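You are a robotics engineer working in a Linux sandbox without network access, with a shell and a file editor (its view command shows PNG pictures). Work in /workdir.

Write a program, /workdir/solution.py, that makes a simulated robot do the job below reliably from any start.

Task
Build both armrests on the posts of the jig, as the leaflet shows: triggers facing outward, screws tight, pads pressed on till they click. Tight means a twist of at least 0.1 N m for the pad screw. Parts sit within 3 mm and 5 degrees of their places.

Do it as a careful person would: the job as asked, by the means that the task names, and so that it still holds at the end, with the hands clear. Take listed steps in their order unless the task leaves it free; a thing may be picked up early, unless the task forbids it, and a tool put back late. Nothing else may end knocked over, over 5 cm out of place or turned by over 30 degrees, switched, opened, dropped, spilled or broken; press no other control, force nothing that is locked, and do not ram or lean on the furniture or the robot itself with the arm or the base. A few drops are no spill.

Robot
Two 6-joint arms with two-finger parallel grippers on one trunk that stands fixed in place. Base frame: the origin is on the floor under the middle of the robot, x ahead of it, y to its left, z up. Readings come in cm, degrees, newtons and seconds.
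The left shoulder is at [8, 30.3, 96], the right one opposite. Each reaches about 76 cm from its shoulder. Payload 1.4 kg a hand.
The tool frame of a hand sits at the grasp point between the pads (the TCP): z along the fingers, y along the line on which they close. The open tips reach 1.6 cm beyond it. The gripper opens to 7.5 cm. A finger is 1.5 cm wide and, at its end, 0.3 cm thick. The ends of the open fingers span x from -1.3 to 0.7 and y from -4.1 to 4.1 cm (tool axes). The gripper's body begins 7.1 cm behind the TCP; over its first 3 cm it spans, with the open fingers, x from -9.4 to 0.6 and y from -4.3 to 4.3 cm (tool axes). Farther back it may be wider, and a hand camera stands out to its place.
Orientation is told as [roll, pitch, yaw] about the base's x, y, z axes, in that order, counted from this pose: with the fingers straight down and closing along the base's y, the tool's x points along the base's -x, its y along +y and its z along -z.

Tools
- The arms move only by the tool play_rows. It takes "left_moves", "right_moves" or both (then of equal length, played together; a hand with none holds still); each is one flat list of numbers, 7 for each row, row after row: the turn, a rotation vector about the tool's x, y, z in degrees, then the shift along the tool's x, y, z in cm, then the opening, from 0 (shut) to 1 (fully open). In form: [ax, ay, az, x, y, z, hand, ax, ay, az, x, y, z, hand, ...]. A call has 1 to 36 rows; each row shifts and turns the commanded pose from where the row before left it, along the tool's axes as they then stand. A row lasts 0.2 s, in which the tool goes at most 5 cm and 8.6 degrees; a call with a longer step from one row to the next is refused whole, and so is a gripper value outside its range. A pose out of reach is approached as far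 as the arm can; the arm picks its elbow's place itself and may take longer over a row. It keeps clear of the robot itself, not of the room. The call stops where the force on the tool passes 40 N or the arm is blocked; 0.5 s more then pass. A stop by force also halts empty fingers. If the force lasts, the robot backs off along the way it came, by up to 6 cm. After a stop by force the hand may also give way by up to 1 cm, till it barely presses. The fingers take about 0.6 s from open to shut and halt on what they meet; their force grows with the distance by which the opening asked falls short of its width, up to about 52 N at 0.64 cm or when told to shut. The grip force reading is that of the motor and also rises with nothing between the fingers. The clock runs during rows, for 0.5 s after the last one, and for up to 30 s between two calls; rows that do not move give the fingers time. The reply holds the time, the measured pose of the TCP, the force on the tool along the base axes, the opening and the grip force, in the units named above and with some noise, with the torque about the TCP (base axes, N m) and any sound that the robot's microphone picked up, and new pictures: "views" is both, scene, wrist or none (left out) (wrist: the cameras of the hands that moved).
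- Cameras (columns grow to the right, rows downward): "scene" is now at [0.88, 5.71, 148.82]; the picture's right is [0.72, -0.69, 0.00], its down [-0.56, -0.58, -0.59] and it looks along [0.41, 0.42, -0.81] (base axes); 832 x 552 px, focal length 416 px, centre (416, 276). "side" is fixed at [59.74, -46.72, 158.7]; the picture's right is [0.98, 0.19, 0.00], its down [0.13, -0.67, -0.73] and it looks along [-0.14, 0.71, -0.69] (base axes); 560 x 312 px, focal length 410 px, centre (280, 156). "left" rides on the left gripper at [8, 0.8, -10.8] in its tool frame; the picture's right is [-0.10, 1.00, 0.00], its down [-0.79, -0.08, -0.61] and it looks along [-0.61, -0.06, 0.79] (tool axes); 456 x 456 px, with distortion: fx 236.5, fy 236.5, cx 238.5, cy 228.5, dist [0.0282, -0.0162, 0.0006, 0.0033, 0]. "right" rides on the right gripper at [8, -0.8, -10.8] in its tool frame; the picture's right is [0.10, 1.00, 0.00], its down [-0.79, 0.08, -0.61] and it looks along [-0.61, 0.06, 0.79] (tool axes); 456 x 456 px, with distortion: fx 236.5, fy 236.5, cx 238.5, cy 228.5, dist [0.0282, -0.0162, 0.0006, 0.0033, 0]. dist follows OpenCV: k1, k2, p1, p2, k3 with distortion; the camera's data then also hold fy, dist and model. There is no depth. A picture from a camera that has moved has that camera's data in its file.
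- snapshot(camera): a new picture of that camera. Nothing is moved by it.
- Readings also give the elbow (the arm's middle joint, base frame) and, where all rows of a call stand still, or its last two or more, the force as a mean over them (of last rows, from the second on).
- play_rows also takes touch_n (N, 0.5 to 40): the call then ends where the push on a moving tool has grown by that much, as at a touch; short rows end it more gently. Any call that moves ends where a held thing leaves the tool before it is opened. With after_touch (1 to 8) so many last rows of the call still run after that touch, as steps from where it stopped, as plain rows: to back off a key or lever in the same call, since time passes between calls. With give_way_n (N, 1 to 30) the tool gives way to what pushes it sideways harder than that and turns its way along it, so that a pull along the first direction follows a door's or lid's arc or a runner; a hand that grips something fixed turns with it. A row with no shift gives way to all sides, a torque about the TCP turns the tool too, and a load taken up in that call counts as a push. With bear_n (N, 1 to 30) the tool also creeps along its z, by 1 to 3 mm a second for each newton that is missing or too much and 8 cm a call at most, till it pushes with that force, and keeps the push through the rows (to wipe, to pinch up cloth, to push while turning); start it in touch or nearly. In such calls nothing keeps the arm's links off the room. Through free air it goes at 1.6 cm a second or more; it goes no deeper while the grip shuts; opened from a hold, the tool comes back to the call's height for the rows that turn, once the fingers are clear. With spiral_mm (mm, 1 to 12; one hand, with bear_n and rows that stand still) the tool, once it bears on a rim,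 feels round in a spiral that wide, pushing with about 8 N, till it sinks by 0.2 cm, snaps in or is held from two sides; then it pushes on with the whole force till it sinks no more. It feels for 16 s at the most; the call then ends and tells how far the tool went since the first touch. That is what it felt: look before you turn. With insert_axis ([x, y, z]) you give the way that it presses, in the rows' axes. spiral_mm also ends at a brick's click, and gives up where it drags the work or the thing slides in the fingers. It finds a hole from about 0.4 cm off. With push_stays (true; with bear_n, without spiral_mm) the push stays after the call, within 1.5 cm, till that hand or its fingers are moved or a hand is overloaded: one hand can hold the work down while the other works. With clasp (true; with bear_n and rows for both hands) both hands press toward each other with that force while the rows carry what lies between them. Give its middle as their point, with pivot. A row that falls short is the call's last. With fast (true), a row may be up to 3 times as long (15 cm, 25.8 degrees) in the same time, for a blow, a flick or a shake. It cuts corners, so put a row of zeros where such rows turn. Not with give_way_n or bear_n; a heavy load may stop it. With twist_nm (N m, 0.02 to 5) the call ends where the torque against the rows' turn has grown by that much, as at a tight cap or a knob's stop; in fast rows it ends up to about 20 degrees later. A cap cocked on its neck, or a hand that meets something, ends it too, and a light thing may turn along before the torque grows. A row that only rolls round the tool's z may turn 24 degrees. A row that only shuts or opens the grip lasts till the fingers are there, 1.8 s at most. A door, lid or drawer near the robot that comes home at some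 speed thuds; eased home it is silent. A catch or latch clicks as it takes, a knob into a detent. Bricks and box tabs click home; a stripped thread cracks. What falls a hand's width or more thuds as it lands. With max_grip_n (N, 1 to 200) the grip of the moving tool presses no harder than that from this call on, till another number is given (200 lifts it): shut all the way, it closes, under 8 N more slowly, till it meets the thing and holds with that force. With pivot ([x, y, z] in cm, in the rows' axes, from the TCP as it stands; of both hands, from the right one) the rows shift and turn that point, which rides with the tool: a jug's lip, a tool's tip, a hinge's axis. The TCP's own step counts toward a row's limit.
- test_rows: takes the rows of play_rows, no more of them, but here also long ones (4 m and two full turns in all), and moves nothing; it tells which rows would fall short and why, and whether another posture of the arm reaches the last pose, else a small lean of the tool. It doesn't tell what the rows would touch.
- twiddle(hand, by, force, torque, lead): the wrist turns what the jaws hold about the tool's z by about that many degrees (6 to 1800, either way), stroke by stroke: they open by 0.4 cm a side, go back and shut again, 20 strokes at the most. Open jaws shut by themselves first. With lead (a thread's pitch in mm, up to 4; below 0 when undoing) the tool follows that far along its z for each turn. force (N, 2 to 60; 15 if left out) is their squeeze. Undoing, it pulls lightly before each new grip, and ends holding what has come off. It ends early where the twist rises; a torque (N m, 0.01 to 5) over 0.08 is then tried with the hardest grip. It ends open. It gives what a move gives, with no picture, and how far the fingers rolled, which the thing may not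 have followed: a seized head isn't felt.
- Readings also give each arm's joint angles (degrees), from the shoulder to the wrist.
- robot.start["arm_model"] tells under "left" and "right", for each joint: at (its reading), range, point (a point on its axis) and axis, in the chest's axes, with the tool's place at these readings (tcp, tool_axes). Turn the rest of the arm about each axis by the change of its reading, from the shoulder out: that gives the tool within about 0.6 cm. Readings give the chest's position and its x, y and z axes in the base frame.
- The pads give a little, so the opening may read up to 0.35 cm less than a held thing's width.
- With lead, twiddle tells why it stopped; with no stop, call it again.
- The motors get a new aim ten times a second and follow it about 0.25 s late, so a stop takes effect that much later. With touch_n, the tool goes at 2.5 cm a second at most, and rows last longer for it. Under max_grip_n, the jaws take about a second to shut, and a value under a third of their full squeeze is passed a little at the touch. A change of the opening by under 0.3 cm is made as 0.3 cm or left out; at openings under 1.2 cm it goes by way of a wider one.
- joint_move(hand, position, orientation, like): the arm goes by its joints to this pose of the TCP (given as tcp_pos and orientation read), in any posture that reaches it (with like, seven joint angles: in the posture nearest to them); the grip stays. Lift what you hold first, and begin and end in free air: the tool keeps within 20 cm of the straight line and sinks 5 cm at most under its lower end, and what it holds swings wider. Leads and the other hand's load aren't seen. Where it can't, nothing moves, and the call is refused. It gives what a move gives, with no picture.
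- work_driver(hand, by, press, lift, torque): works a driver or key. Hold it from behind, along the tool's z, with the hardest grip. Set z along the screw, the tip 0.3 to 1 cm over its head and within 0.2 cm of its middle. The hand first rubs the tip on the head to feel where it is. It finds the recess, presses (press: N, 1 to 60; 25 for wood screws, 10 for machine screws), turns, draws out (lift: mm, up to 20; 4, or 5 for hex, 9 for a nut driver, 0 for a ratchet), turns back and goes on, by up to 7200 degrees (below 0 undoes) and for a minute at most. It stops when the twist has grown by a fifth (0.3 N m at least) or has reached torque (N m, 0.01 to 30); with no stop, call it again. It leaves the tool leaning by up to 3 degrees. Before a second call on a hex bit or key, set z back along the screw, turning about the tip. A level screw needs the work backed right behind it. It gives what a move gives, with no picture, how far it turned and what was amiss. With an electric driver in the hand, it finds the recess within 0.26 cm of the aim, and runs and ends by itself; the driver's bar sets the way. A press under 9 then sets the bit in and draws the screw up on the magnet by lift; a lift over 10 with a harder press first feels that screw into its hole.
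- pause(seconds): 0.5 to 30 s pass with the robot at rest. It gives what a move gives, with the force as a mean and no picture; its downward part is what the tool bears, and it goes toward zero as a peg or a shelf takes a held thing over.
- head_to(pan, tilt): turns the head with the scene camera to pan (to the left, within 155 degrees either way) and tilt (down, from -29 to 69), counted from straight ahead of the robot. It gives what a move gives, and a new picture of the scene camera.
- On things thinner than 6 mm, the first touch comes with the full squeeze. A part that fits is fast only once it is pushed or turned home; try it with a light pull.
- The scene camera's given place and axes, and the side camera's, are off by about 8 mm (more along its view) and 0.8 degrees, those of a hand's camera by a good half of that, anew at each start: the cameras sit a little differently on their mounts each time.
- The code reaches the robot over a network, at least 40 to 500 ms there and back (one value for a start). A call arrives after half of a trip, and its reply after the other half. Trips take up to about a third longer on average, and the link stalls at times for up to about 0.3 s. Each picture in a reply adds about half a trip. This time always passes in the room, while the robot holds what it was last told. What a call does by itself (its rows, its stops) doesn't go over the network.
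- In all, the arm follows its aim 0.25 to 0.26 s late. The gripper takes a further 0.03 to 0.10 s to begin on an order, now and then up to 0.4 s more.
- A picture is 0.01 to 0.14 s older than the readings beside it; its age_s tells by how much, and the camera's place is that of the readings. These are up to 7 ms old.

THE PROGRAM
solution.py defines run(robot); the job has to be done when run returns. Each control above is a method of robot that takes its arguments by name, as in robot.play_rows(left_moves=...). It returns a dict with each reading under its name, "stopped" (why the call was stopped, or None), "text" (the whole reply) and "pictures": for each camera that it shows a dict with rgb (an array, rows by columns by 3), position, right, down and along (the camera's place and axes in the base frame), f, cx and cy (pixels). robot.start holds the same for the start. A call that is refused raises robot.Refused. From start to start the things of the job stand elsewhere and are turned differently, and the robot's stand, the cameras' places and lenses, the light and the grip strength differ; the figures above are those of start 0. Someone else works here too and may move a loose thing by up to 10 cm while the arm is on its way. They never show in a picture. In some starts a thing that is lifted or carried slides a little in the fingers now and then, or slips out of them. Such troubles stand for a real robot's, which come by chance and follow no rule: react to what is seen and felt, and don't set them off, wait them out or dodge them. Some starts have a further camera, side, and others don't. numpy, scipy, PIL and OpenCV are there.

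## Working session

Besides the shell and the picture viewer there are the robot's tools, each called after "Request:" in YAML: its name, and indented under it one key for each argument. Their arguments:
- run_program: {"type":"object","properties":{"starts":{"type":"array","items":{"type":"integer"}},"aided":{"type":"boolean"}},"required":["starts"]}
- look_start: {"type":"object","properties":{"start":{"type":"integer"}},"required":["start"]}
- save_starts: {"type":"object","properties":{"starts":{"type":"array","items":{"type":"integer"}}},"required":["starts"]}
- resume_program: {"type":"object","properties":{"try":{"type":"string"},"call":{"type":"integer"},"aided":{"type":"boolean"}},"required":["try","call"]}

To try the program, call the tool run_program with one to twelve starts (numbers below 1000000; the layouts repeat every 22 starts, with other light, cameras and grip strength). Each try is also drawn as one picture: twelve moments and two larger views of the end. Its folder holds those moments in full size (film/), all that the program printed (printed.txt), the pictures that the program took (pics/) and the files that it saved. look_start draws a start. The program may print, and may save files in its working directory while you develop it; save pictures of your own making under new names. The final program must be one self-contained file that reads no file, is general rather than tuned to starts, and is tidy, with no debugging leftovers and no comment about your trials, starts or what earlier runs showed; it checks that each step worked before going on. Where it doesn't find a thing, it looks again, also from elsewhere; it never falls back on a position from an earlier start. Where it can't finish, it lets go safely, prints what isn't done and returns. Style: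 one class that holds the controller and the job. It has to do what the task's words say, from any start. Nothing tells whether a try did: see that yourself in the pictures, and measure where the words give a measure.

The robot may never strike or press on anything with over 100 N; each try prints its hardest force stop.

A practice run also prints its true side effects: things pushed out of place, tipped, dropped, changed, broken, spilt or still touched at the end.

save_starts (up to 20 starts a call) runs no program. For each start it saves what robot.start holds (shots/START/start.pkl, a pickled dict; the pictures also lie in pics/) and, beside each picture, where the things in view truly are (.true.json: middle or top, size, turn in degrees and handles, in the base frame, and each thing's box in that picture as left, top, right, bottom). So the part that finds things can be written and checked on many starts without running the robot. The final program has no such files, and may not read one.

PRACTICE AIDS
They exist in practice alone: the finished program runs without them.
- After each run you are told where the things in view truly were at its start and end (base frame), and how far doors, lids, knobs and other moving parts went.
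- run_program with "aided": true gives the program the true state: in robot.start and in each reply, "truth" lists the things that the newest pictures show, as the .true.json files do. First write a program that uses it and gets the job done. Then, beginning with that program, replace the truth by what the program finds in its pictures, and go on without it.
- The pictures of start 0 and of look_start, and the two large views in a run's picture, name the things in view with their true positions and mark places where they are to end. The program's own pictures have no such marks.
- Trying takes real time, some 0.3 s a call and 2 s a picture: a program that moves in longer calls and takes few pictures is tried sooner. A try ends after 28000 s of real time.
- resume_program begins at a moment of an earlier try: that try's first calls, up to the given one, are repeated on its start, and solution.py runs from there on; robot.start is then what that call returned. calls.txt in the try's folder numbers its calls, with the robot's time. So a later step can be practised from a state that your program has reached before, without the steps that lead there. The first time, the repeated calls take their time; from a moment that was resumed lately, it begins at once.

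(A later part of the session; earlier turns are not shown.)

```bash
cd /workdir; sed -i "s/opening=robot.start\[name + '_opening'\], doubt=None)/opening=min(robot.start[name + '_opening'], FULL_OPENING), doubt=None)/" src/c_motion.py; cat x1.py; python3 - <<'E'
import pickle
M=pickle.load(open('runs/016_start14/marks.pkl','rb'));L=pickle.load(open('runs/016_start14/log.pkl','rb'))
for t in L[M[2][0]][2]['truth']: print(t)
for t in L[M[0][0]][2]['truth']:
    if 'driver' in t['name']:print(t)
print([(m[0],m[1:4]) for m in M if m[1]=='part' and m[3]=='driver'])
E
```

```text
from devb import *
def setup(robot):
    D=Dev(robot);L,R=D.arms['left'],D.arms['right']
    L.offset=np.array([.62,0,.54,-.8,.3,-.47]);R.offset=np.array([-1.23,.39,.35,1.19,-.54,-.97])
    add=lambda k,p:D.things.append(Record(kind=k,pose=p)) or D.things[-1]
    D.jig=add('jig',flat(55.7,1.3,-.8));add('holder',flat(70,-13.8,0));D.driver=add('driver',flat(70,-13.8,0,75.8))
    D.things.append(Record(kind='block',pose=flat(83.1,18,-82+90),boxes=[(-6,6,-21,21,0,27)]))
    D.P={}
    for n,(k,x,y,a) in dict(c1=('column',54.2,31.7,-125),t1=('trigger',42.3,20,-30),s1=('spring',31.6,13.2,0),p1=('plate',57.7,21.4,-102),c2=('column',57.4,-16.2,69),t2=('trigger',43.8,-16.8,89),s2=('spring',41.7,-26.1,0),p2=('plate',54.7,-25.4,-86),d1=('pad',55.8,49.9,-115),d2=('pad',40,-36.8,82)).items(): D.P[n]=add(k,flat(x,y,a))
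    return D,L,R
def st(D,arm,goal,tag):
    e=to_step(inv(goal)@D.tool(arm));print(D.n,tag,'err',D.tool(arm)[:3,3]-goal[:3,3],e[3:],'w',arm.width,'F',D.reply[arm.name+'_wrist_force'])
def pick(D,arm,th,G,w,force=200):
    T=th.pose@G;D.jaws(arm,w+1.6);D.travel(arm,shift(z=4)@T);D.line(arm,shift(z=.6)@T);D.settle(arm,T,tolerance=(.05,.05,.06,.6,.6,.6));st(D,arm,T,'pick')
    D.jaws(arm,0,force);st(D,arm,T,'shut');arm.held,arm.grip=th,inv(D.tool(arm))@th.pose
    D.line(arm,shift(z=4)@T,views='wrist')
def fix(D,arm,th,zc,cam=None):
    t=D.tell('held',th.kind,th.pose[:3,3],cam or arm.name);d=np.array(t['centre'])-apply(th.pose,[0,0,zc]);dy=(t['yaw']-yaw_of(th.pose)+90)%180-90
    print('   off',d,round(dy,1));
    if th.kind in('spring','screw'):dy=0
    th.pose=shift(*d)@th.pose@rot(Z,dy);arm.grip=inv(D.tool(arm))@th.pose
def put(D,arm,th,S,zc,up,rim,w,press=.6):
    goal=lambda z:shift(z=z)@S@inv(arm.grip)
    D.travel(arm,goal(up));D.line(arm,goal(rim+.6));fix(D,arm,th,zc)
    D.settle(arm,goal(rim+.3),point=arm.grip[:3,3]);st(D,arm,goal(rim+.3),'hover');fix(D,arm,th,zc)
    D.line(arm,goal(-press),step=.3,learn=0,views='wrist');st(D,arm,goal(0),'down');D.tell('down',th.kind,S[:3,3],arm.name)
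def release(D,arm,th,S,w):
    arm.held=None;arm.aim=arm.read.copy() if 0 else arm.aim;D.drive(arm,[D.joints(arm)],learn=0);D.jaws(arm,w+1.2);th.pose=S
    D.line(arm,shift(z=4)@D.tool(arm),views='wrist');D.tell('left',th.kind,S[:3,3],arm.name)

ZC=dict(column=4.2,trigger=.775,spring=.95,plate=.55,pad=1.4,screw=-.5)
def sync(D,th,cam):
    t=D.tell('sync',th.kind,th.pose[:3,3],cam)
    if th.kind=='screw': th.pose=shift(*(np.array(t['centre'])-apply(th.pose,[0,0,-.5]))*[1,1,0])@th.pose
    else: th.pose=flat(*t['centre'][:2],t['yaw'])
def park(D,a): D.travel(a,flat(25,48*a.side,0,0)@pinch(0,0,98,40*a.side,0))
def bring(D,th,seats,rise,force=200,hands=('left','right')):
    while True:
        m=D.choose_move(th,seats,rise,hands);a=m.arm
        print(th.kind,a.name,'final',m.final,'cost',round(m.cost,1),'tilt',[np.degrees(np.arccos(-(p@m.grasp)[2,2])).round() for p in(th.pose,m.target)],m.target[:3,3],yaw_of(m.target).round())
        if abs(D.tool(D.other(a))[1,3])<40: park(D,D.other(a))
        pick(D,a,th,m.grasp,m.width,force);fix(D,a,th,ZC[th.kind])
        if m.final:return m
        g=m.target@inv(a.grip);D.travel(a,shift(z=4)@g);D.line(a,shift(z=.5)@g);D.settle(a,shift(z=-.0)@g,tries=3,learn=0);st(D,a,g,'staged');release(D,a,th,m.target,m.width);sync(D,th,a.name)
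def run(robot):
    D,L,R=setup(robot)
    try:
        c=D.P['c1'];S=D.jig.pose@flat(0,7,90,3.2)
        m=bring(D,c,[S],8);put(D,m.arm,c,m.target,4.2,8,6,m.width,press=1.5);release(D,m.arm,c,S,m.width)
    finally: D.save()
{'name': 'arm column', 'centre': [54.2, 31.7, 78.2], 'size': [3.8, 9.6, 8.4], 'yaw': -125.0, 'tilt': 0, 'foot_top_z': [74.0, 82.4]}
{'name': 'height trigger', 'centre': [42.3, 20.0, 74.8], 'size': [4.9, 2.4, 1.6], 'yaw': -30.0, 'tilt': 0, 'foot_top_z': [74.0, 75.5]}
{'name': 'trigger spring', 'centre': [31.6, 13.2, 74.9], 'size': [1.2, 1.2, 1.9], 'yaw': 105.0, 'tilt': 0, 'foot_top_z': [74.0, 75.9]}
{'name': 'pad plate', 'centre': [57.7, 21.4, 74.5], 'size': [4.0, 14.0, 1.1], 'yaw': -102.0, 'tilt': 0, 'foot_top_z': [74.0, 75.1]}
{'name': 'arm column', 'centre': [57.4, -16.2, 78.2], 'size': [3.8, 9.6, 8.4], 'yaw': 69.0, 'tilt': 0, 'foot_top_z': [74.0, 82.4]}
{'name': 'height trigger', 'centre': [43.8, -16.8, 74.8], 'size': [4.9, 2.4, 1.6], 'yaw': 89.0, 'tilt': 0, 'foot_top_z': [74.0, 75.5]}
{'name': 'trigger spring', 'centre': [41.7, -26.1, 74.9], 'size': [1.2, 1.2, 1.9], 'yaw': -49.0, 'tilt': 0, 'foot_top_z': [74.0, 75.9]}
{'name': 'pad plate', 'centre': [54.7, -25.4, 74.5], 'size': [4.0, 14.0, 1.1], 'yaw': -86.0, 'tilt': 0, 'foot_top_z': [74.0, 75.1]}
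{'name': 'pad screw', 'centre': [66.5, 13.4, 74.4], 'size': [1.1, 1.1, 1.8], 'yaw': -91.0, 'tilt': 78, 'foot_top_z': [73.6, 75.3]}
{'name': 'pad screw', 'centre': [43.6, 14.0, 74.4], 'size': [1.1, 1.1, 1.8], 'yaw': 78.0, 'tilt': 78, 'foot_top_z': [73.6, 75.3]}
{'name': 'arm pad', 'centre': [55.8, 49.9, 75.4], 'size': [5.6, 20.0, 2.8], 'yaw': -115.0, 'tilt': 0, 'foot_top_z': [74.0, 76.7]}
{'name': 'pad screw', 'centre': [38.6, -12.0, 74.4], 'size': [1.1, 1.1, 1.8], 'yaw': -152.0, 'tilt': 78, 'foot_top_z': [73.6, 75.3]}
{'name': 'arm pad', 'centre': [40.0, -36.8, 75.4], 'size': [5.6, 20.0, 2.8], 'yaw': 82.0, 'tilt': 0, 'foot_top_z': [74.0, 76.7]}
[(57, ('part', 'right', 'driver')), (58, ('part', 'right', 'driver'))]
```

```bash
cd /workdir; python3 lp.py 016_start14 2 2 0 456 0 456 57 58; python3 - <<'E'
import pickle
L=pickle.load(open('runs/016_start14/log.pkl','rb'))
for t in L[57][2]['truth']:
    if 'driver' in t['name']:print(t)
E
```

```text
{'name': 'electric cross screwdriver', 'centre': [70.0, -13.8, 89.9], 'size': [4.2, 4.2, 13.4], 'yaw': -90.0, 'tilt': 0, 'foot_top_z': [83.2, 96.6]}
{'name': 'cross screwdriver', 'centre': [70.0, -22.3, 84.1], 'size': [3.2, 2.8, 19.0], 'yaw': -90.0, 'tilt': 1, 'foot_top_z': [74.6, 93.6]}
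```

View /workdir/v/a.png

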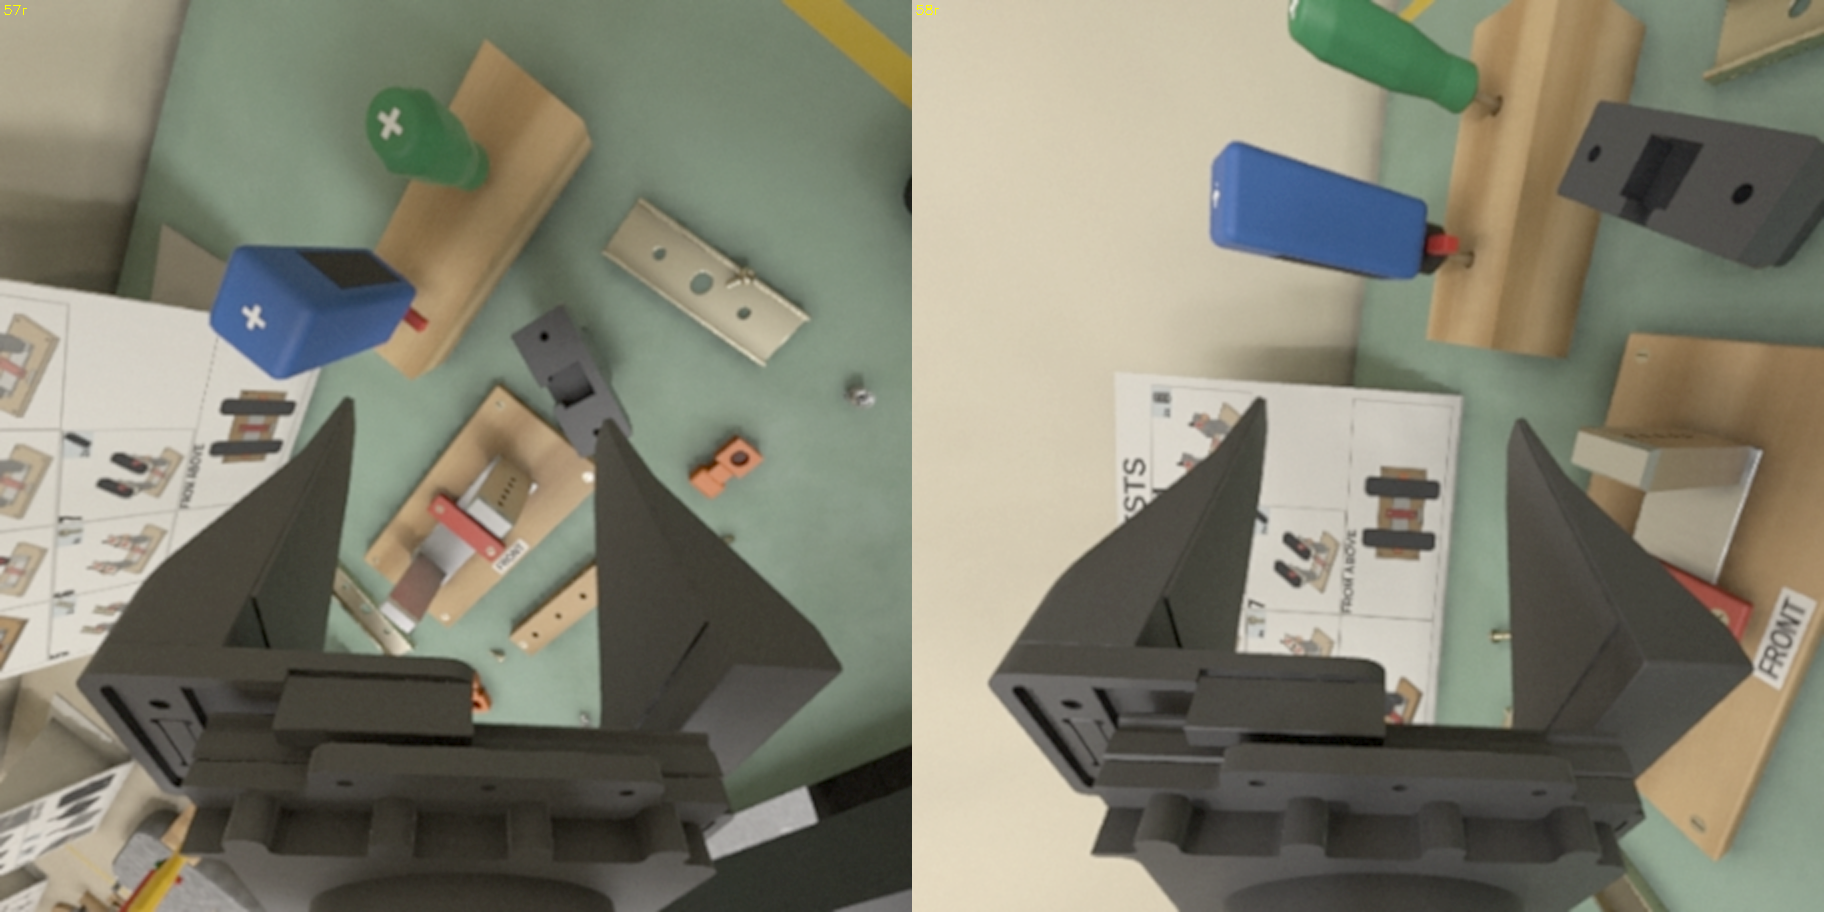

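```bash
cd /workdir; sed -i 's/flat(55.7,1.3,-.8)/flat(56,2.2,0)/' x1.py; cat > x3.py <<'E'
from x1 import *
def txt(D): print([l for l in D.reply['text'].split('\n') if not l.startswith(('left_','right_','chest','head','time','right joints','left joints'))],D.reply['right_wrist_force'],D.reply['right_opening'])
def run(robot):
    D,L,R=setup(robot)
    try:
        D.park(L)
        d=D.driver;G=pinch(0,0,11.5,0,56)
        T=d.pose@G;print(inverse(-1,T),inverse(-1,shift(z=12)@T))
        D.travel(R,T@shift(z=-6));D.line(R,T);D.settle(R,T,tolerance=(.1,.1,.1,1,1,1));st(D,R,T,'at')
        D.jaws(R,0,views='wrist');txt(D);R.held,R.grip=d,inv(D.tool(R))@d.pose
        D.line(R,shift(z=8)@T,views='wrist');txt(D);D.tell('held','driver',d.pose[:3,3],'right')
        S=flat(58,-8,15,75.2)@G
        D.travel(R,shift(z=10)@S);D.line(R,shift(z=.8)@S);D.settle(R,shift(z=.8)@S,tolerance=(.1,.1,.1,1,1,1));D.tell('held','driver',d.pose[:3,3],'right')
        D.mark('hover');print('hover call',D.n)
        for k in range(1,7):
            D.line(R,shift(z=.8-.6*k)@S,learn=0,hold=3,views='wrist' if k==6 else 'none');txt(D);st(D,R,S,'press')
        D.line(R,shift(z=.8)@S);D.settle(R,shift(z=.6)@S,tolerance=(.1,.1,.1,1,1,1))
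        try: D.call('work_driver',hand='right',by=1800,press=10,lift=4);txt(D);st(D,R,S,'worked')
        except robot.Refused as e: print('refused',e)
    finally: D.save()
E
echo "import sys;sys.path.insert(0,'/workdir')
from x3 import run" > solution.py
```

```text
(no output)
```

Request:
run_program:
  starts: [14]
  aided: true

```text
start 14: the program crashed; ended at 17 s after 10 calls; force stops 1, the hardest at 40 N; side effects: ar drivers power is still touched; picture: runs/017_start14/film.png
truly, at the start (base frame, cm): arm column middle [54.2, 31.7, 78.2], turned -125.0 degrees; height trigger middle [42.3, 20.0, 74.8], turned -30.0 degrees; trigger spring middle [31.6, 13.2, 74.9], turned 105.0 degrees; pad plate middle [57.7, 21.4, 74.5], turned -102.0 degrees; arm column middle [57.4, -16.2, 78.2], turned 69.0 degrees; height trigger middle [43.8, -16.8, 74.8], turned 89.0 degrees; trigger spring middle [41.7, -26.1, 74.9], turned -49.0 degrees; pad plate middle [54.7, -25.4, 74.5], turned -86.0 degrees; pad screw middle [66.5, 13.4, 74.4], turned -91.0 degrees; pad screw middle [43.6, 14.0, 74.4], turned 78.0 degrees; arm pad middle [55.8, 49.9, 75.4], turned -115.0 degrees; pad screw middle [38.6, -12.0, 74.4], turned -152.0 degrees; arm pad middle [40.0, -36.8, 75.4], turned 82.0 degrees; short gas lift middle [36.6, 76.5, 84.1], turned -90.0 degrees; edge strip middle [54.1, -44.0, 74.4], turned -90.0 degrees; back slat middle [55.6, -49.0, 75.4], turned 0.0 degrees
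truly, at the end (base frame, cm): arm column middle [54.2, 31.7, 78.2], turned -125.0 degrees; height trigger middle [42.3, 20.0, 74.8], turned -30.0 degrees; trigger spring middle [31.6, 13.2, 74.9], turned 105.0 degrees; pad plate middle [57.7, 21.4, 74.5], turned -102.0 degrees; arm column middle [57.4, -16.2, 78.2], turned 69.0 degrees; height trigger middle [43.8, -16.8, 74.8], turned 89.0 degrees; trigger spring middle [41.7, -26.1, 74.9], turned -49.0 degrees; pad plate middle [54.7, -25.4, 74.5], turned -86.0 degrees; pad screw middle [43.6, 14.0, 74.4], turned 78.0 degrees; arm pad middle [55.8, 49.9, 75.4], turned -115.0 degrees; arm pad middle [40.0, -36.8, 75.4], turned 82.0 degrees; electric cross screwdriver middle [69.9, -13.6, 90.3], turned -89.0 degrees; way bar (green end pushed in: it drives in; red: o middle [69.5, -13.7, 85.3], slid to 0.5 (shut -0.5, open 0.5); cross screwdriver middle [70.0, -22.3, 84.1], turned -90.0 degrees; electric cross screwdriver shaft middle [70.1, -13.8, 80.0], turned to -0.0 degrees (shut 0.0, open 360.0); leaflet middle [83.1, 18.0, 87.3], turned -82.0 degrees
truly, parts that move: electric cross screwdriver shaft turns from 0 (shut) to 360 (open) degrees: 0 at the start, 0 to 0 on the way, -0 at the end; way bar (green end pushed in: it drives in; red: o slides from -5 (shut) to 5 (open) mm: 5 at the start, 5 to 5 on the way, 5 at the end
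[ 17.36  54.84  61.01   9.4  104.32   9.92] [ 17.36  57.29  28.79  39.16 104.32   9.92]
6 at err [ 0.04 -0.08  0.05] [-0.8   0.18  0.4 ] w 7.5 F [2.1, 1.0, 0.2]
[] [1.6, 0.2, 1.0] 4.2
[] [-6.6, -5.5, -15.9] 4.18
9 held ([69.7, -13.7, 90.3], -90.0, 2)
   call 10 stopped stopped in row 3 (right hand): the force on the tool passed its limit at 40 N (the readings are from after the stop); the commanded pose is now the measured one []
Traceback (most recent call last):
  File "/workdir/x3.py", line 13, in run
    D.travel(R,shift(z=10)@S);D.line(R,shift(z=.8)@S);D.settle(R,shift(z=.8)@S,tolerance=(.1,.1,.1,1,1,1));D.tell('held','driver',d.pose[:3,3],'right')
    ~~~~~~~~^^^^^^^^^^^^^^^^^
  File "SRC", line 677, in travel
devb.Trouble: the right arm was stopped: stopped in row 3 (right hand): the force on the tool passed its limit at 40 N (the readings are from after the stop); the commanded pose is now the measured one
```

```bash
cd /workdir; python3 - <<'E'
from devb import *
L=pickle.load(open('runs/017_start14/log.pkl','rb'))
for i in range(5,len(L)):
    c,k,d,s=L[i];print(i,c,d['time_s'],d.get('right_tcp_pos'),d.get('right_orientation'),d.get('right_wrist_force'),d.get('right_moment'),d.get('right_opening'),d.get('right_grasp_force'),s['right']['read']-s['right']['aim'])
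print(L[7][2]['text'])
E
python3 lp.py 017_start14 2 2 0 456 0 456 7 8
```

```text
5 play_rows 11.0 [69.44, -12.58, 89.97] [3.7, -57.8, -2.5] [5.0, 2.4, -0.2] [-0.03, -0.02, -0.04] 7.5 0.2 [ 0.04 -0.1   0.19 -1.    0.45 -0.18]
6 play_rows 11.8 [69.41, -12.63, 89.82] [3.5, -57.7, -2.4] [2.1, 1.0, 0.2] [-0.02, 0.01, -0.01] 7.5 0.2 [-0.01  0.06 -0.29 -0.09  0.08 -0.02]
7 play_rows 13.1 [69.47, -13.04, 89.79] [3.0, -57.6, -2.6] [1.6, 0.2, 1.0] [-0.06, -0.02, 0.0] 4.2 50.9 [-0.26  0.11 -0.38  0.18  0.51  0.  ]
8 play_rows 15.4 [69.17, -13.09, 90.63] [0.1, -52.7, -0.3] [-6.6, -5.5, -15.9] [0.21, -0.71, 0.04] 4.18 49.7 [-1.2   4.09  3.64 -3.46 -0.97  0.64]Traceback (most recent call last):
  File "<stdin>", line 4, in <module>
KeyError: 'time_s'
```

View /workdir/v/a.png

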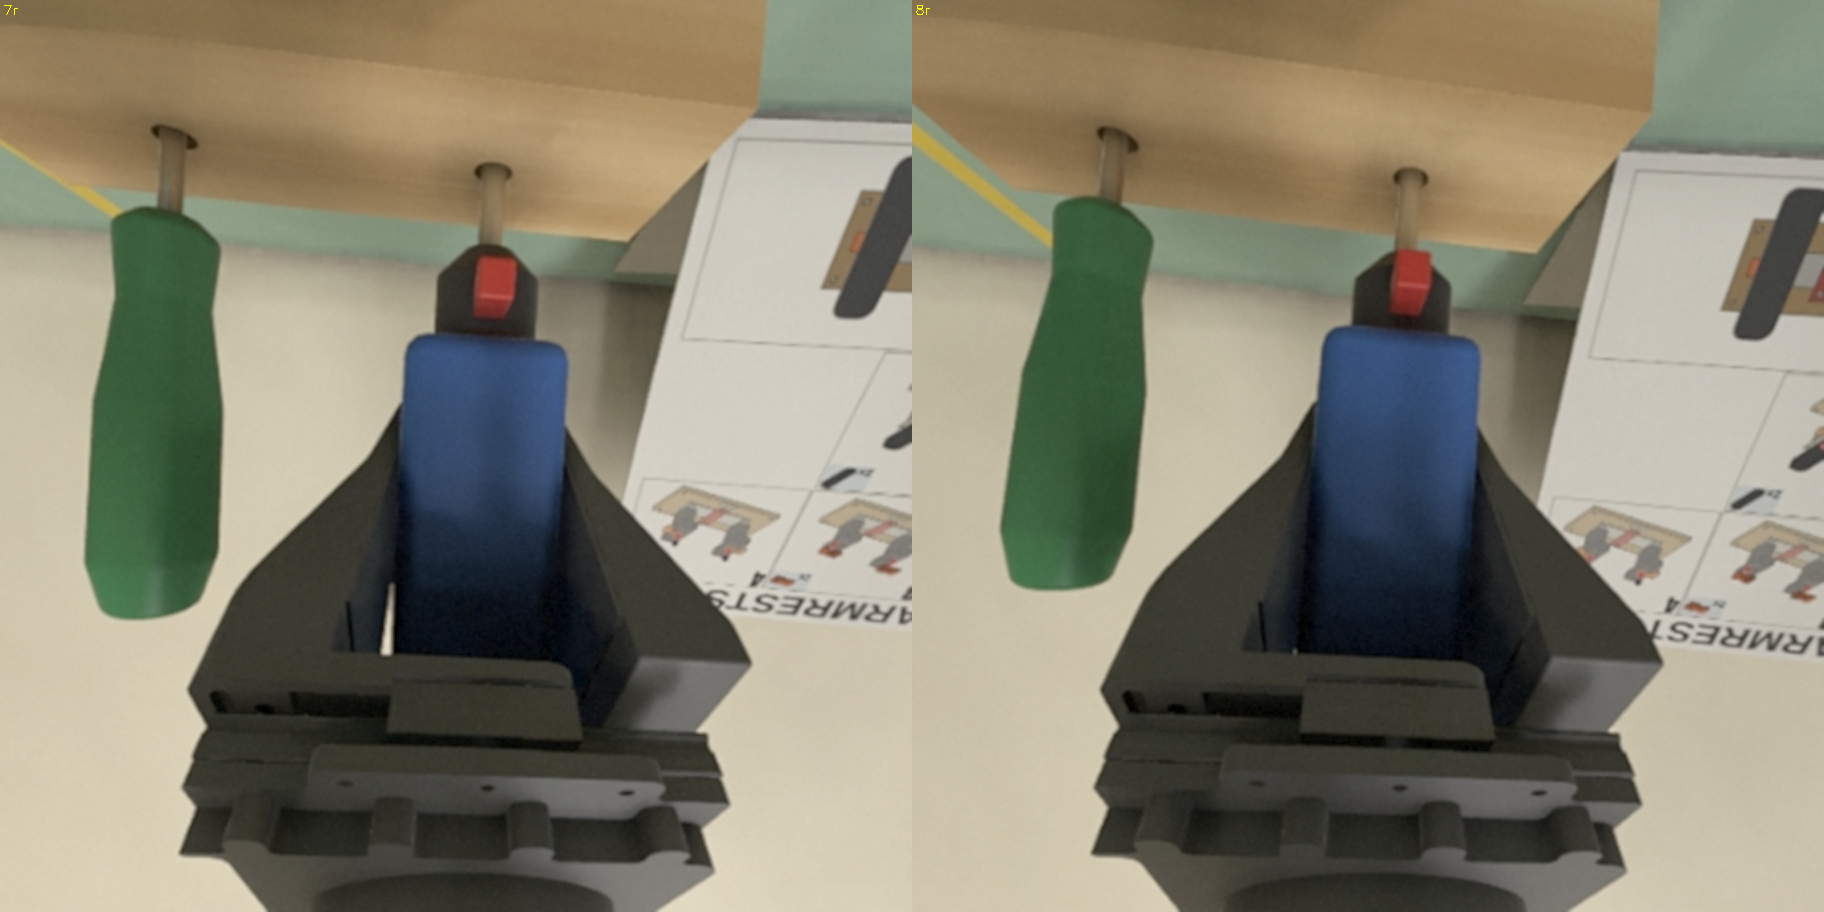

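```bash
cd /workdir; cat > t6.py <<'E'
from devb import *
def jac(side,q):
    T=forward(side,q);J=[]
    for e in np.eye(6):
        U=forward(side,q+e*1e-3);J.append(np.r_[(U[:3,3]-T[:3,3])/100,Rotation.from_matrix(U[:3,:3]@T[:3,:3].T).as_rotvec()]/np.radians(1e-3))
    return np.array(J).T
if __name__=='__main__':
  L=pickle.load(open('runs/017_start14/log.pkl','rb'))
  for i in (5,6,7,8,10):
    c,k,d,s=L[i];r=s['right'];tau=jac(-1,r['read']).T@np.r_[d['right_wrist_force'],d['right_moment']]
    print(i,tau,r['read']-r['aim'],tau/np.radians(r['read']-r['aim']))
E
python3 t6.py; cat runs/017_start14/calls.txt | tail -5 | cut -c1-200
```

```text
5 [ 0.61 -0.21 -1.1  -0.89 -0.21  0.1 ] [ 0.04 -0.1   0.19 -1.    0.45 -0.18] [ 988.83  116.71 -340.76   51.01  -27.4   -30.52]
6 [ 0.26 -0.25 -0.57 -0.4  -0.09  0.03] [-0.01  0.06 -0.29 -0.09  0.08 -0.02] [-1364.75  -251.09   111.67   261.77   -60.4    -79.7 ]
7 [-0.14 -0.74 -0.76 -0.44  0.06 -0.04] [-0.26  0.11 -0.38  0.18  0.51  0.  ] [   31.54  -387.82   116.49  -136.27     6.55 -1406.84]
8 [-2.32  9.75  7.33  3.23  0.38 -0.1 ] [-1.2   4.09  3.64 -3.46 -0.97  0.64] [111.07 136.55 115.32 -53.44 -22.69  -8.88]
10 [-0.71  3.49  3.49  1.87  0.26 -0.15] [0. 0. 0. 0. 0. 0.] [-inf  inf  inf  inf  inf -inf]
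6 11.8 s play_rows
7 13.1 s play_rows
8 15.4 s play_rows
9 15.5 s snapshot
10 16.6 s play_rows/workdir/t6.py:11: RuntimeWarning: divide by zero encountered in divide
  print(i,tau,r['read']-r['aim'],tau/np.radians(r['read']-r['aim']))
```

```bash
cd /workdir; cat > x4.py <<'E'
from x1 import *
from t6 import jac
def run(robot):
    D,L,R=setup(robot)
    try:
        D.park(L)
        T=D.jig.pose@pinch(0,-7,6.0,0,24)
        D.jaws(R,4);D.travel(R,shift(z=6)@T);D.line(R,T);D.settle(R,T,tolerance=(.1,.1,.1,1,1,1))
        D.jaws(R,0);a0=R.read.copy();D.play(R,[a0],hold=5)
        def tau(): return jac(-1,R.read).T@np.r_[D.reply['right_wrist_force'],D.reply['right_moment']]
        print(a0)
        for j,d in enumerate((2,2.5,2.5,4,5,5)):
            out=[]
            for s in (1,-1):
                a=a0.copy();a[j]+=s*d;D.play(R,[a],hold=6);out.append((R.read-a,tau(),np.array(D.reply['right_wrist_force'])))
            print(j+1,'dq',(out[0][0]-out[1][0])/2,'tau',(out[0][1]-out[1][1])/2,'F',(out[0][2]-out[1][2])/2)
        D.play(R,[a0],hold=5)
        for dz in (1,2,3,0,-1,-2,-3,0):
            a=inverse(-1,shift(z=dz)@forward(-1,a0));D.play(R,[a],hold=6);print(dz,'dq',R.read-a,'tau',tau(),D.reply['right_wrist_force'],D.reply['right_moment'],R.read_pose[:3,3]-forward(-1,a0)[:3,3])
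        D.jaws(R,4)
    finally: D.save()
E
sed -i 's/x3/x4/' solution.py
```

```text
(no output)
```

Request:
run_program:
  starts: [14]
  aided: true

```text
start 14: the program ran to its end; ended at 61 s after 32 calls; force stops 0; side effects: none; picture: runs/018_start14/film.png
truly, at the start (base frame, cm): arm column middle [54.2, 31.7, 78.2], turned -125.0 degrees; height trigger middle [42.3, 20.0, 74.8], turned -30.0 degrees; trigger spring middle [31.6, 13.2, 74.9], turned 105.0 degrees; pad plate middle [57.7, 21.4, 74.5], turned -102.0 degrees; arm column middle [57.4, -16.2, 78.2], turned 69.0 degrees; height trigger middle [43.8, -16.8, 74.8], turned 89.0 degrees; trigger spring middle [41.7, -26.1, 74.9], turned -49.0 degrees; pad plate middle [54.7, -25.4, 74.5], turned -86.0 degrees; pad screw middle [66.5, 13.4, 74.4], turned -91.0 degrees; pad screw middle [43.6, 14.0, 74.4], turned 78.0 degrees; arm pad middle [55.8, 49.9, 75.4], turned -115.0 degrees; pad screw middle [38.6, -12.0, 74.4], turned -152.0 degrees; arm pad middle [40.0, -36.8, 75.4], turned 82.0 degrees; short gas lift middle [36.6, 76.5, 84.1], turned -90.0 degrees; edge strip middle [54.1, -44.0, 74.4], turned -90.0 degrees; back slat middle [55.6, -49.0, 75.4], turned 0.0 degrees
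truly, at the end (base frame, cm): arm column middle [54.2, 31.7, 78.2], turned -125.0 degrees; height trigger middle [42.3, 20.0, 74.8], turned -30.0 degrees; trigger spring middle [31.6, 13.2, 74.9], turned 105.0 degrees; pad plate middle [57.7, 21.4, 74.5], turned -102.0 degrees; arm column middle [57.4, -16.2, 78.2], turned 69.0 degrees; height trigger middle [43.8, -16.8, 74.8], turned 89.0 degrees; pad plate middle [54.7, -25.4, 74.5], turned -86.0 degrees; pad screw middle [66.5, 13.4, 74.4], turned -91.0 degrees; pad screw middle [43.6, 14.0, 74.4], turned 78.0 degrees; arm pad middle [55.8, 49.9, 75.4], turned -115.0 degrees; arm pad middle [40.0, -36.8, 75.4], turned 82.0 degrees; electric cross screwdriver shaft middle [70.1, -13.8, 79.5], turned to 0.0 degrees (shut 0.0, open 360.0); electric cross screwdriver middle [70.0, -13.8, 89.9], turned -90.0 degrees; cross screwdriver middle [70.0, -22.3, 84.1], turned -90.0 degrees; leaflet middle [83.1, 18.0, 87.3], turned -82.0 degrees; edge strip middle [54.1, -44.0, 74.4], turned -90.0 degrees
truly, parts that move: electric cross screwdriver shaft turns from 0 (shut) to 360 (open) degrees: 0 at the start, 0 to 0 on the way, 0 at the end
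[ 29.23  61.96  47.09  48.39 102.65  27.17]
1 dq [-1.55  0.06 -0.14  0.06  0.4  -0.  ] tau [-2.42 -0.44 -0.38 -0.24  0.29  0.01] F [ 2.5  -3.65  0.5 ]
2 dq [ 0.02 -2.3  -0.08  0.06  0.01  0.01] tau [ 0.05 -1.23  0.48  1.43  0.02 -0.13] F [-5.15 -2.5   4.3 ]
3 dq [ 0.05 -0.48 -1.36 -0.87  0.05 -0.04] tau [-0.17 -2.51 -2.54 -1.46  0.07  0.04] F [6.5  3.   3.65]
4 dq [ 0.02  0.08 -0.23 -3.66  0.03  0.06] tau [ 0.31 -0.3  -1.22 -1.2  -0.11  0.04] F [ 5.7   3.5  -0.45]
5 dq [ 0.04  0.08 -0.16  0.22 -4.51  0.02] tau [-0.1   1.31  1.79  1.29 -0.66 -0.09] F [-5.4 -3.6 -1.4]
6 dq [-0.   -0.09  0.15 -0.13 -0.02 -4.7 ] tau [ 0.26 -0.19 -0.9  -0.76 -0.1  -0.71] F [5.45 1.9  0.  ]
1 dq [-0.41 -0.13  2.36 -2.35 -1.11 -0.12] tau [-0.85  4.33  4.39  2.51 -0.12 -0.17] [-9.9, -7.1, -6.3] [0.63, -0.47, 0.13] [-0.01 -0.1   0.06]
2 dq [-0.44  1.13  1.92 -2.52 -1.19  0.07] tau [-1.27  4.78  3.95  1.69 -0.13 -0.11] [-6.9, -6.5, -8.3] [0.83, -0.62, 0.18] [ 0.01 -0.09  0.12]
3 dq [-0.46  2.09  2.07 -3.04 -1.15  0.18] tau [-1.22  5.97  4.36  1.53 -0.19 -0.09] [-5.9, -5.9, -10.8] [0.84, -0.61, 0.19] [ 0.01 -0.11  0.18]
0 dq [-0.42  0.35 -0.9   0.74 -1.17 -0.07] tau [ 0.02 -1.13 -1.98 -1.75 -0.47  0.2 ] [6.8, 3.3, 0.3] [0.4, 0.29, 0.13] [ 0.05 -0.06  0.05]
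-1 dq [-0.44 -0.32 -1.68  2.05 -1.22 -0.11] tau [-0.38 -3.08 -3.31 -2.03 -0.32  0.19] [9.1, 3.8, 4.2] [0.19, 0.71, 0.08] [ 0.04 -0.07 -0.03]
-2 dq [-0.43 -1.29 -1.86  2.88 -1.17 -0.17] tau [ 0.38 -4.58 -3.74 -1.59 -0.45  0.26] [6.5, 4.2, 7.8] [0.07, 0.83, -0.03] [ 0.05 -0.08 -0.1 ]
-3 dq [-0.36 -2.33 -1.9   3.68 -1.05 -0.08] tau [-0.74 -4.8  -3.15 -0.76 -0.03  0.07] [3.8, 0.5, 9.1] [0.05, 0.73, -0.01] [ 0.03 -0.04 -0.18]
0 dq [-0.39 -0.69  1.34 -0.98 -1.07 -0.06] tau [-1.12  0.4   2.05  1.92  0.01 -0.17] [-9.3, -7.4, 0.7] [0.71, -0.54, 0.16] [ 0.   -0.09 -0.  ]
```

```bash
cd /workdir; cat > t7.py <<'E'
from t6 import *
L=pickle.load(open('runs/018_start14/log.pkl','rb'))
R=[(s['right']['read']-s['right']['aim'],np.r_[d['right_wrist_force'],d['right_moment']],s['right']['read']) for c,k,d,s in L[-22:-1]]
dq,W,q=map(np.array,zip(*R))
A=np.c_[dq,np.ones(len(dq))];C=np.linalg.lstsq(A,W,rcond=None)[0];print('res',(W-A@C).std(0),'of',W.std(0))
J=jac(-1,q.mean(0));print(C[:6].T);print(J.T@C[:6].T*57.3)
for a,b,c in zip(dq,W,q): print(a,b,J.T@b,c-q[0])
E
python3 t7.py
```

```text
res [2.25 1.69 0.88 0.14 0.2  0.05] of [6.2  3.9  4.67 0.38 0.48 0.25]
[[-1.09  1.57 -5.29 -0.91  1.17 -1.41]
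 [ 2.63  0.75 -3.04 -0.42  0.79 -0.56]
 [-0.14 -2.26 -1.99  0.27  0.35 -0.03]
 [-0.34  0.08  0.12  0.02 -0.17  0.08]
 [-0.09 -0.13 -0.3  -0.05 -0.02 -0.11]
 [-0.03  0.03 -0.   -0.02 -0.06 -0.15]]
[[ 89.26  -0.08  -8.45   0.42   1.53  -3.83]
 [  6.76  47.84  90.59  -3.66 -18.25   4.89]
 [  2.65   5.32 107.41   7.11 -23.54  15.2 ]
 [  1.03 -24.94  70.82   9.73 -16.62  12.77]
 [ -8.69  -2.46   3.44   0.43   8.12   1.28]
 [ -0.01   2.35  -4.67   0.37   1.13   8.32]]
[-1.83  0.05 -0.2   0.23  0.15  0.17] [ 1.   -5.8   0.5   0.91  0.14  0.12] [-3.02 -0.32  0.03  0.11  0.1   0.02] [0. 0. 0. 0. 0. 0.]
[ 1.26 -0.07  0.07  0.11 -0.66  0.17] [-4.    1.5  -0.5  -0.03 -0.12  0.05] [ 1.83  0.56  0.79  0.6  -0.47  0.01] [-0.91 -0.12  0.27 -0.12 -0.81  0.  ]
[-0.31 -2.21 -0.35  0.36 -0.74  0.24] [-6.8  -4.6   4.8   0.45 -0.07  0.08] [-0.45 -1.76  0.38  1.39 -0.13 -0.08] [-0.48  0.24 -0.15  0.13 -0.89  0.07]
[-0.35  2.4  -0.2   0.25 -0.75  0.21] [ 3.5   0.4  -3.8   0.69 -0.65  0.15] [-0.55  0.71 -0.58 -1.46 -0.17  0.17] [-0.52 -0.16  0.    0.02 -0.91  0.04]
[-0.3  -0.55 -1.31 -0.84 -0.8  -0.04] [7.5  2.   3.4  0.2  0.34 0.1 ] [-0.84 -2.66 -2.8  -1.78 -0.04  0.09] [-0.47 -0.6   1.39 -1.07 -0.96 -0.21]
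[-0.4   0.4   1.42  0.9  -0.9   0.05] [-5.5  -4.   -3.9   0.59 -0.45  0.07] [-0.5   2.35  2.28  1.14 -0.18  0.01] [-0.57  0.35 -0.88  0.67 -1.05 -0.12]
[-0.35  0.4  -1.02 -2.93 -0.88  0.15] [8.   3.3  0.   0.23 0.41 0.14] [-0.28 -0.92 -1.99 -1.79 -0.31  0.12] [-0.51  0.35 -0.82  0.84 -1.03 -0.02]
[-0.39  0.25 -0.55  4.38 -0.94  0.03] [-3.4  -3.7   0.9   0.59 -0.23  0.06] [-0.9  -0.32  0.48  0.6  -0.09  0.03] [-0.56  0.2  -0.35  0.15 -1.09 -0.14]
[-0.34  0.09 -0.27  0.4  -5.69  0.  ] [-4.8  -4.5  -1.9   1.09  0.29  0.36] [-0.64  1.62  1.97  1.35 -0.87 -0.06] [-0.51  0.03 -0.08  0.17 -0.84 -0.16]
[-0.42 -0.08  0.05 -0.04  3.34 -0.03] [ 6.    2.7   0.9  -0.47  0.18 -0.22] [-0.43 -1.   -1.6  -1.22  0.45  0.12] [-0.59 -0.13  0.25 -0.27 -1.81 -0.2 ]
[-0.42 -0.51  0.9  -0.66 -1.14 -4.71] [ 5.4   0.9   0.3  -0.08  0.6   0.77] [-0.18 -0.3  -0.87 -0.68 -0.22 -0.69] [-0.58 -0.56  1.1  -0.89 -1.3   0.13]
[-0.41 -0.32  0.6  -0.4  -1.1   4.7 ] [-5.5  -2.9   0.3   0.59 -0.38 -0.68] [-0.7   0.07  0.91  0.84 -0.03  0.74] [-0.58 -0.37  0.8  -0.63 -1.26 -0.47]
[-0.4  -0.25  0.45 -0.32 -1.11 -0.11] [-0.4  -1.4  -1.4   0.57 -0.21  0.09] [-0.5   0.44  0.24 -0.14 -0.24  0.1 ] [-0.56 -0.3   0.65 -0.55 -1.26 -0.28]
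[-0.41 -0.13  2.36 -2.35 -1.11 -0.12] [-9.9  -7.1  -6.3   0.63 -0.47  0.13] [-0.85  4.34  4.37  2.51 -0.13 -0.17] [-0.57 -0.49  0.86 -0.58 -1.27 -0.29]
[-0.44  1.13  1.92 -2.52 -1.19  0.07] [-6.9  -6.5  -8.3   0.83 -0.62  0.18] [-1.27  4.79  4.    1.7  -0.13 -0.1 ] [-0.61  0.61 -1.53  1.37 -1.34 -0.1 ]
[-0.46  2.09  2.07 -3.04 -1.15  0.18] [ -5.9   -5.9  -10.8    0.84  -0.61   0.19] [-1.22  5.99  4.47  1.57 -0.19 -0.08] [-0.63  1.57 -3.65  3.12 -1.31  0.01]
[-0.42  0.35 -0.9   0.74 -1.17 -0.07] [6.8  3.3  0.3  0.4  0.29 0.13] [ 0.02 -1.13 -2.   -1.75 -0.47  0.2 ] [-0.59  0.3  -0.7   0.51 -1.32 -0.24]
[-0.44 -0.32 -1.68  2.05 -1.22 -0.11] [9.1  3.8  4.2  0.19 0.71 0.08] [-0.38 -3.08 -3.31 -2.03 -0.32  0.18] [-0.6   0.05 -0.01 -0.07 -1.37 -0.28]
[-0.43 -1.29 -1.86  2.88 -1.17 -0.17] [ 6.5   4.2   7.8   0.07  0.83 -0.03] [ 0.38 -4.57 -3.71 -1.58 -0.45  0.25] [-0.6  -0.4   1.09 -1.04 -1.32 -0.34]
[-0.36 -2.33 -1.9   3.68 -1.05 -0.08] [ 3.8   0.5   9.1   0.05  0.73 -0.01] [-0.74 -4.79 -3.11 -0.74 -0.03  0.06] [-0.53 -0.81  2.14 -1.96 -1.2  -0.25]
[-0.39 -0.69  1.34 -0.98 -1.07 -0.06] [-9.3  -7.4   0.7   0.71 -0.54  0.16] [-1.12  0.4   2.02  1.93  0.01 -0.17] [-0.56 -0.74  1.54 -1.21 -1.22 -0.23]
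```

```bash
cd /workdir; cat > x4.py <<'E'
from x1 import *
from t6 import jac
def run(robot):
    D,L,R=setup(robot)
    try:
        D.park(L);D.jaws(R,0)
        for (x,y,z,tilt) in ((56,2.2,76.42,36),(38,-3,74,0)):
          for K4 in (10,40):
            K=np.radians([80,80,80,K4,10,10])
            T=pinch(x,y,z,30,tilt)
            D.travel(R,shift(z=3)@T);D.line(R,shift(z=.3)@T);D.settle(R,shift(z=.3)@T,tolerance=(.1,.1,.1,1,1,1));D.line(R,shift(z=-.4)@T,step=.2,learn=0)
            a0=R.read.copy();T0=forward(-1,a0);tip=apply(T0,[.6,0,1.55]);print('K4',K4,a0)
            for F in (4,10,20,30,10):
                f=np.array([0,0,-F]);w=np.r_[f,np.cross((tip-T0[:3,3])/100,f)]
                a=a0+jac(-1,a0).T@w/K;D.play(R,[a],hold=6)
                print(F,'moved',R.read-a0,apply(R.read_pose,[.6,0,1.55])-tip,'cmd',forward(-1,a)[:3,3]-T0[:3,3],D.reply['right_wrist_force'],D.reply['right_moment'])
            D.play(R,[a0]);D.line(R,shift(z=3)@T)
    finally: D.save()
E
```

```text
(no output)
```

Request:
run_program:
  starts: [14]
  aided: true

```text
start 14: the program ran to its end; ended at 88 s after 57 calls; force stops 0; side effects: none; picture: runs/019_start14/film.png
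truly, at the start (base frame, cm): arm column middle [54.2, 31.7, 78.2], turned -125.0 degrees; height trigger middle [42.3, 20.0, 74.8], turned -30.0 degrees; trigger spring middle [31.6, 13.2, 74.9], turned 105.0 degrees; pad plate middle [57.7, 21.4, 74.5], turned -102.0 degrees; arm column middle [57.4, -16.2, 78.2], turned 69.0 degrees; height trigger middle [43.8, -16.8, 74.8], turned 89.0 degrees; trigger spring middle [41.7, -26.1, 74.9], turned -49.0 degrees; pad plate middle [54.7, -25.4, 74.5], turned -86.0 degrees; pad screw middle [66.5, 13.4, 74.4], turned -91.0 degrees; pad screw middle [43.6, 14.0, 74.4], turned 78.0 degrees; arm pad middle [55.8, 49.9, 75.4], turned -115.0 degrees; pad screw middle [38.6, -12.0, 74.4], turned -152.0 degrees; arm pad middle [40.0, -36.8, 75.4], turned 82.0 degrees; short gas lift middle [36.6, 76.5, 84.1], turned -90.0 degrees; edge strip middle [54.1, -44.0, 74.4], turned -90.0 degrees; back slat middle [55.6, -49.0, 75.4], turned 0.0 degrees
truly, at the end (base frame, cm): arm column middle [54.2, 31.7, 78.2], turned -125.0 degrees; height trigger middle [42.3, 20.0, 74.8], turned -30.0 degrees; trigger spring middle [31.6, 13.2, 74.9], turned 105.0 degrees; pad plate middle [57.7, 21.4, 74.5], turned -102.0 degrees; arm column middle [57.4, -16.2, 78.2], turned 69.0 degrees; height trigger middle [43.8, -16.8, 74.8], turned 89.0 degrees; pad plate middle [54.7, -25.4, 74.5], turned -86.0 degrees; pad screw middle [43.6, 14.0, 74.4], turned 78.0 degrees; arm pad middle [55.8, 49.9, 75.4], turned -115.0 degrees; pad screw middle [38.6, -12.0, 74.4], turned -152.0 degrees; arm pad middle [40.0, -36.8, 75.4], turned 82.0 degrees; electric cross screwdriver shaft middle [70.1, -13.8, 79.5], turned to 0.0 degrees (shut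 0.0, open 360.0); electric cross screwdriver middle [70.0, -13.8, 89.9], turned -90.0 degrees; cross screwdriver middle [70.0, -22.3, 84.1], turned -90.0 degrees; edge strip middle [54.1, -44.0, 74.4], turned -90.0 degrees
truly, parts that move: electric cross screwdriver shaft turns from 0 (shut) to 360 (open) degrees: 0 at the start, 0 to 0 on the way, 0 at the end
5, 0.01, 0.01]
   call 16 stopped stopped in row 8 (right hand): the arm was blocked (hand on something outside); the commanded pose is now the measured one []
10 moved [-0.07 -0.07  0.36 -1.78  0.08 -0.2 ] [0.51 0.21 0.23] cmd [-4.69 -3.14 -6.47] [-0.7, -0.8, 0.6] [0.05, -0.05, -0.05]
K4 40 [34.23 58.94 65.33 17.29 92.42  3.55]
4 moved [-0.01 -0.03  0.16 -0.14 -0.11 -0.01] [-0.03  0.   -0.04] cmd [-1.12 -0.74 -2.4 ] [0.1, -0.6, 4.4] [0.01, -0.02, -0.01]
10 moved [ 0.04 -0.14  0.88 -0.85 -0.13 -0.05] [-0.13  0.   -0.23] cmd [-2.97 -1.95 -5.84] [-1.8, -1.0, 10.7] [0.03, -0.02, 0.0]
20 moved [ 0.13 -0.25  2.   -1.96 -0.17  0.02] [-0.32  0.02 -0.58] cmd [ -6.45  -4.24 -11.09] [-1.0, -0.4, 21.2] [-0.06, 0.07, -0.06]
   call 31 stopped stopped in row 4 (right hand): the arm was blocked (hand on something outside); the commanded pose is now the measured one []
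30 moved [ 0.19 -1.38  3.58 -3.81 -0.05 -0.01] [-0.15  0.15 -0.02] cmd [-10.35  -6.83 -15.67] [-5.8, -3.9, 4.8] [-0.02, -0.04, -0.01]
10 moved [ 0.16  0.29  0.17 -0.16 -0.14 -0.02] [-0.22  0.11 -0.36] cmd [-2.97 -1.95 -5.84] [-6.0, -4.5, 14.5] [-0.03, -0.01, -0.04]
K4 10 [40.45 55.21 74.55 48.01 90.6  10.15]
4 moved [-0.06  0.04 -0.04  0.01 -0.   -0.06] [ 0.04 -0.03 -0.01] cmd [-0.25 -0.28 -1.06] [-0.5, -1.2, 3.9] [0.02, 0.01, -0.01]
10 moved [-0.04  0.18 -0.03 -0.03  0.08 -0.03] [ 0.01 -0.06 -0.12] cmd [-0.67 -0.72 -2.63] [1.7, 1.2, 10.6] [0.0, 0.08, 0.0]
20 moved [-0.1   0.4  -0.03 -0.15  0.06 -0.  ] [ 0.02 -0.11 -0.28] cmd [-1.48 -1.56 -5.2 ] [-1.2, -0.4, 17.5] [-0.06, 0.13, 0.04]
30 moved [-0.06  0.41  0.56 -0.54  0.13  0.04] [-0.16 -0.24 -0.51] cmd [-2.41 -2.51 -7.69] [0.6, 0.0, 26.9] [-0.11, 0.18, 0.0]
10 moved [-0.1   0.02  0.27 -0.29 -0.   -0.  ] [ 0.01 -0.09 -0.12] cmd [-0.67 -0.72 -2.63] [-0.8, -0.8, 10.0] [0.01, 0.02, 0.03]
K4 40 [40.53 55.13 74.68 47.96 90.6  10.12]
4 moved [-0.03 -0.01  0.03 -0.01  0.    0.07] [ 0.01 -0.02 -0.  ] cmd [-0.47 -0.46 -1.01] [2.7, 2.5, 3.3] [-0.05, 0.08, 0.06]
10 moved [ 0.    0.04  0.19 -0.12  0.08  0.  ] [-0.05 -0.07 -0.1 ] cmd [-1.21 -1.18 -2.49] [-0.3, -1.7, 8.1] [0.02, 0.02, -0.03]
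20 moved [ 0.01  0.26  0.2  -0.25  0.06  0.01] [-0.08 -0.09 -0.27] cmd [-2.54 -2.47 -4.85] [3.3, 3.6, 17.4] [-0.08, 0.13, 0.02]
30 moved [ 0.07  0.51  0.32 -0.2   0.09  0.07] [-0.25 -0.18 -0.47] cmd [-3.98 -3.85 -7.07] [-0.6, -0.5, 24.8] [-0.04, 0.08, 0.06]
10 moved [ 0.07  0.11  0.05 -0.05  0.08  0.07] [-0.06 -0.01 -0.1 ] cmd [-1.21 -1.18 -2.49] [4.0, 2.3, 8.0] [-0.04, 0.14, 0.02]
```

```bash
cd /workdir; head -8 runs/019_start14/printed.txt | cut -c1-220
```

```text
K4 10 [34.47 58.75 65.68 17.14 92.58  3.5 ]
4 moved [-0.03 -0.12  0.34 -0.22 -0.08 -0.1 ] [-0.04 -0.05 -0.04] cmd [-1.78 -1.19 -2.75] [3.8, 3.0, 5.9] [-0.06, 0.12, -0.01]
10 moved [ 0.   -0.05  0.66 -0.41 -0.07 -0.07] [-0.17 -0.09 -0.27] cmd [-4.69 -3.14 -6.47] [3.4, 1.2, 11.6] [-0.01, 0.06, 0.0]
   call 14 stopped stopped in row 8 (right hand): the arm was blocked (hand on something outside); the commanded pose is now the measured one []
20 moved [-0.09 -0.43  0.98 -0.95  0.07 -0.09] [ 0.04 -0.12  0.02] cmd [-10.03  -6.72 -11.52] [-0.5, 0.0, 4.1] [0.0, 0.0, -0.02]
   call 15 stopped stopped in row 8 (right hand): the arm was blocked (hand on something outside); the commanded pose is now the measured one []
30 moved [ 0.02 -0.64  2.15 -3.01  0.1  -0.06] [ 0.18  0.1  -0.05] cmd [-15.72 -10.55 -15.07] [-3.7, -3.5, 4.6] [-0.05, 0.01, 0.01]
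   call 16 stopped stopped in row 8 (right hand): the arm was blocked (hand on something outside); the commanded pose is now the measured one []
```

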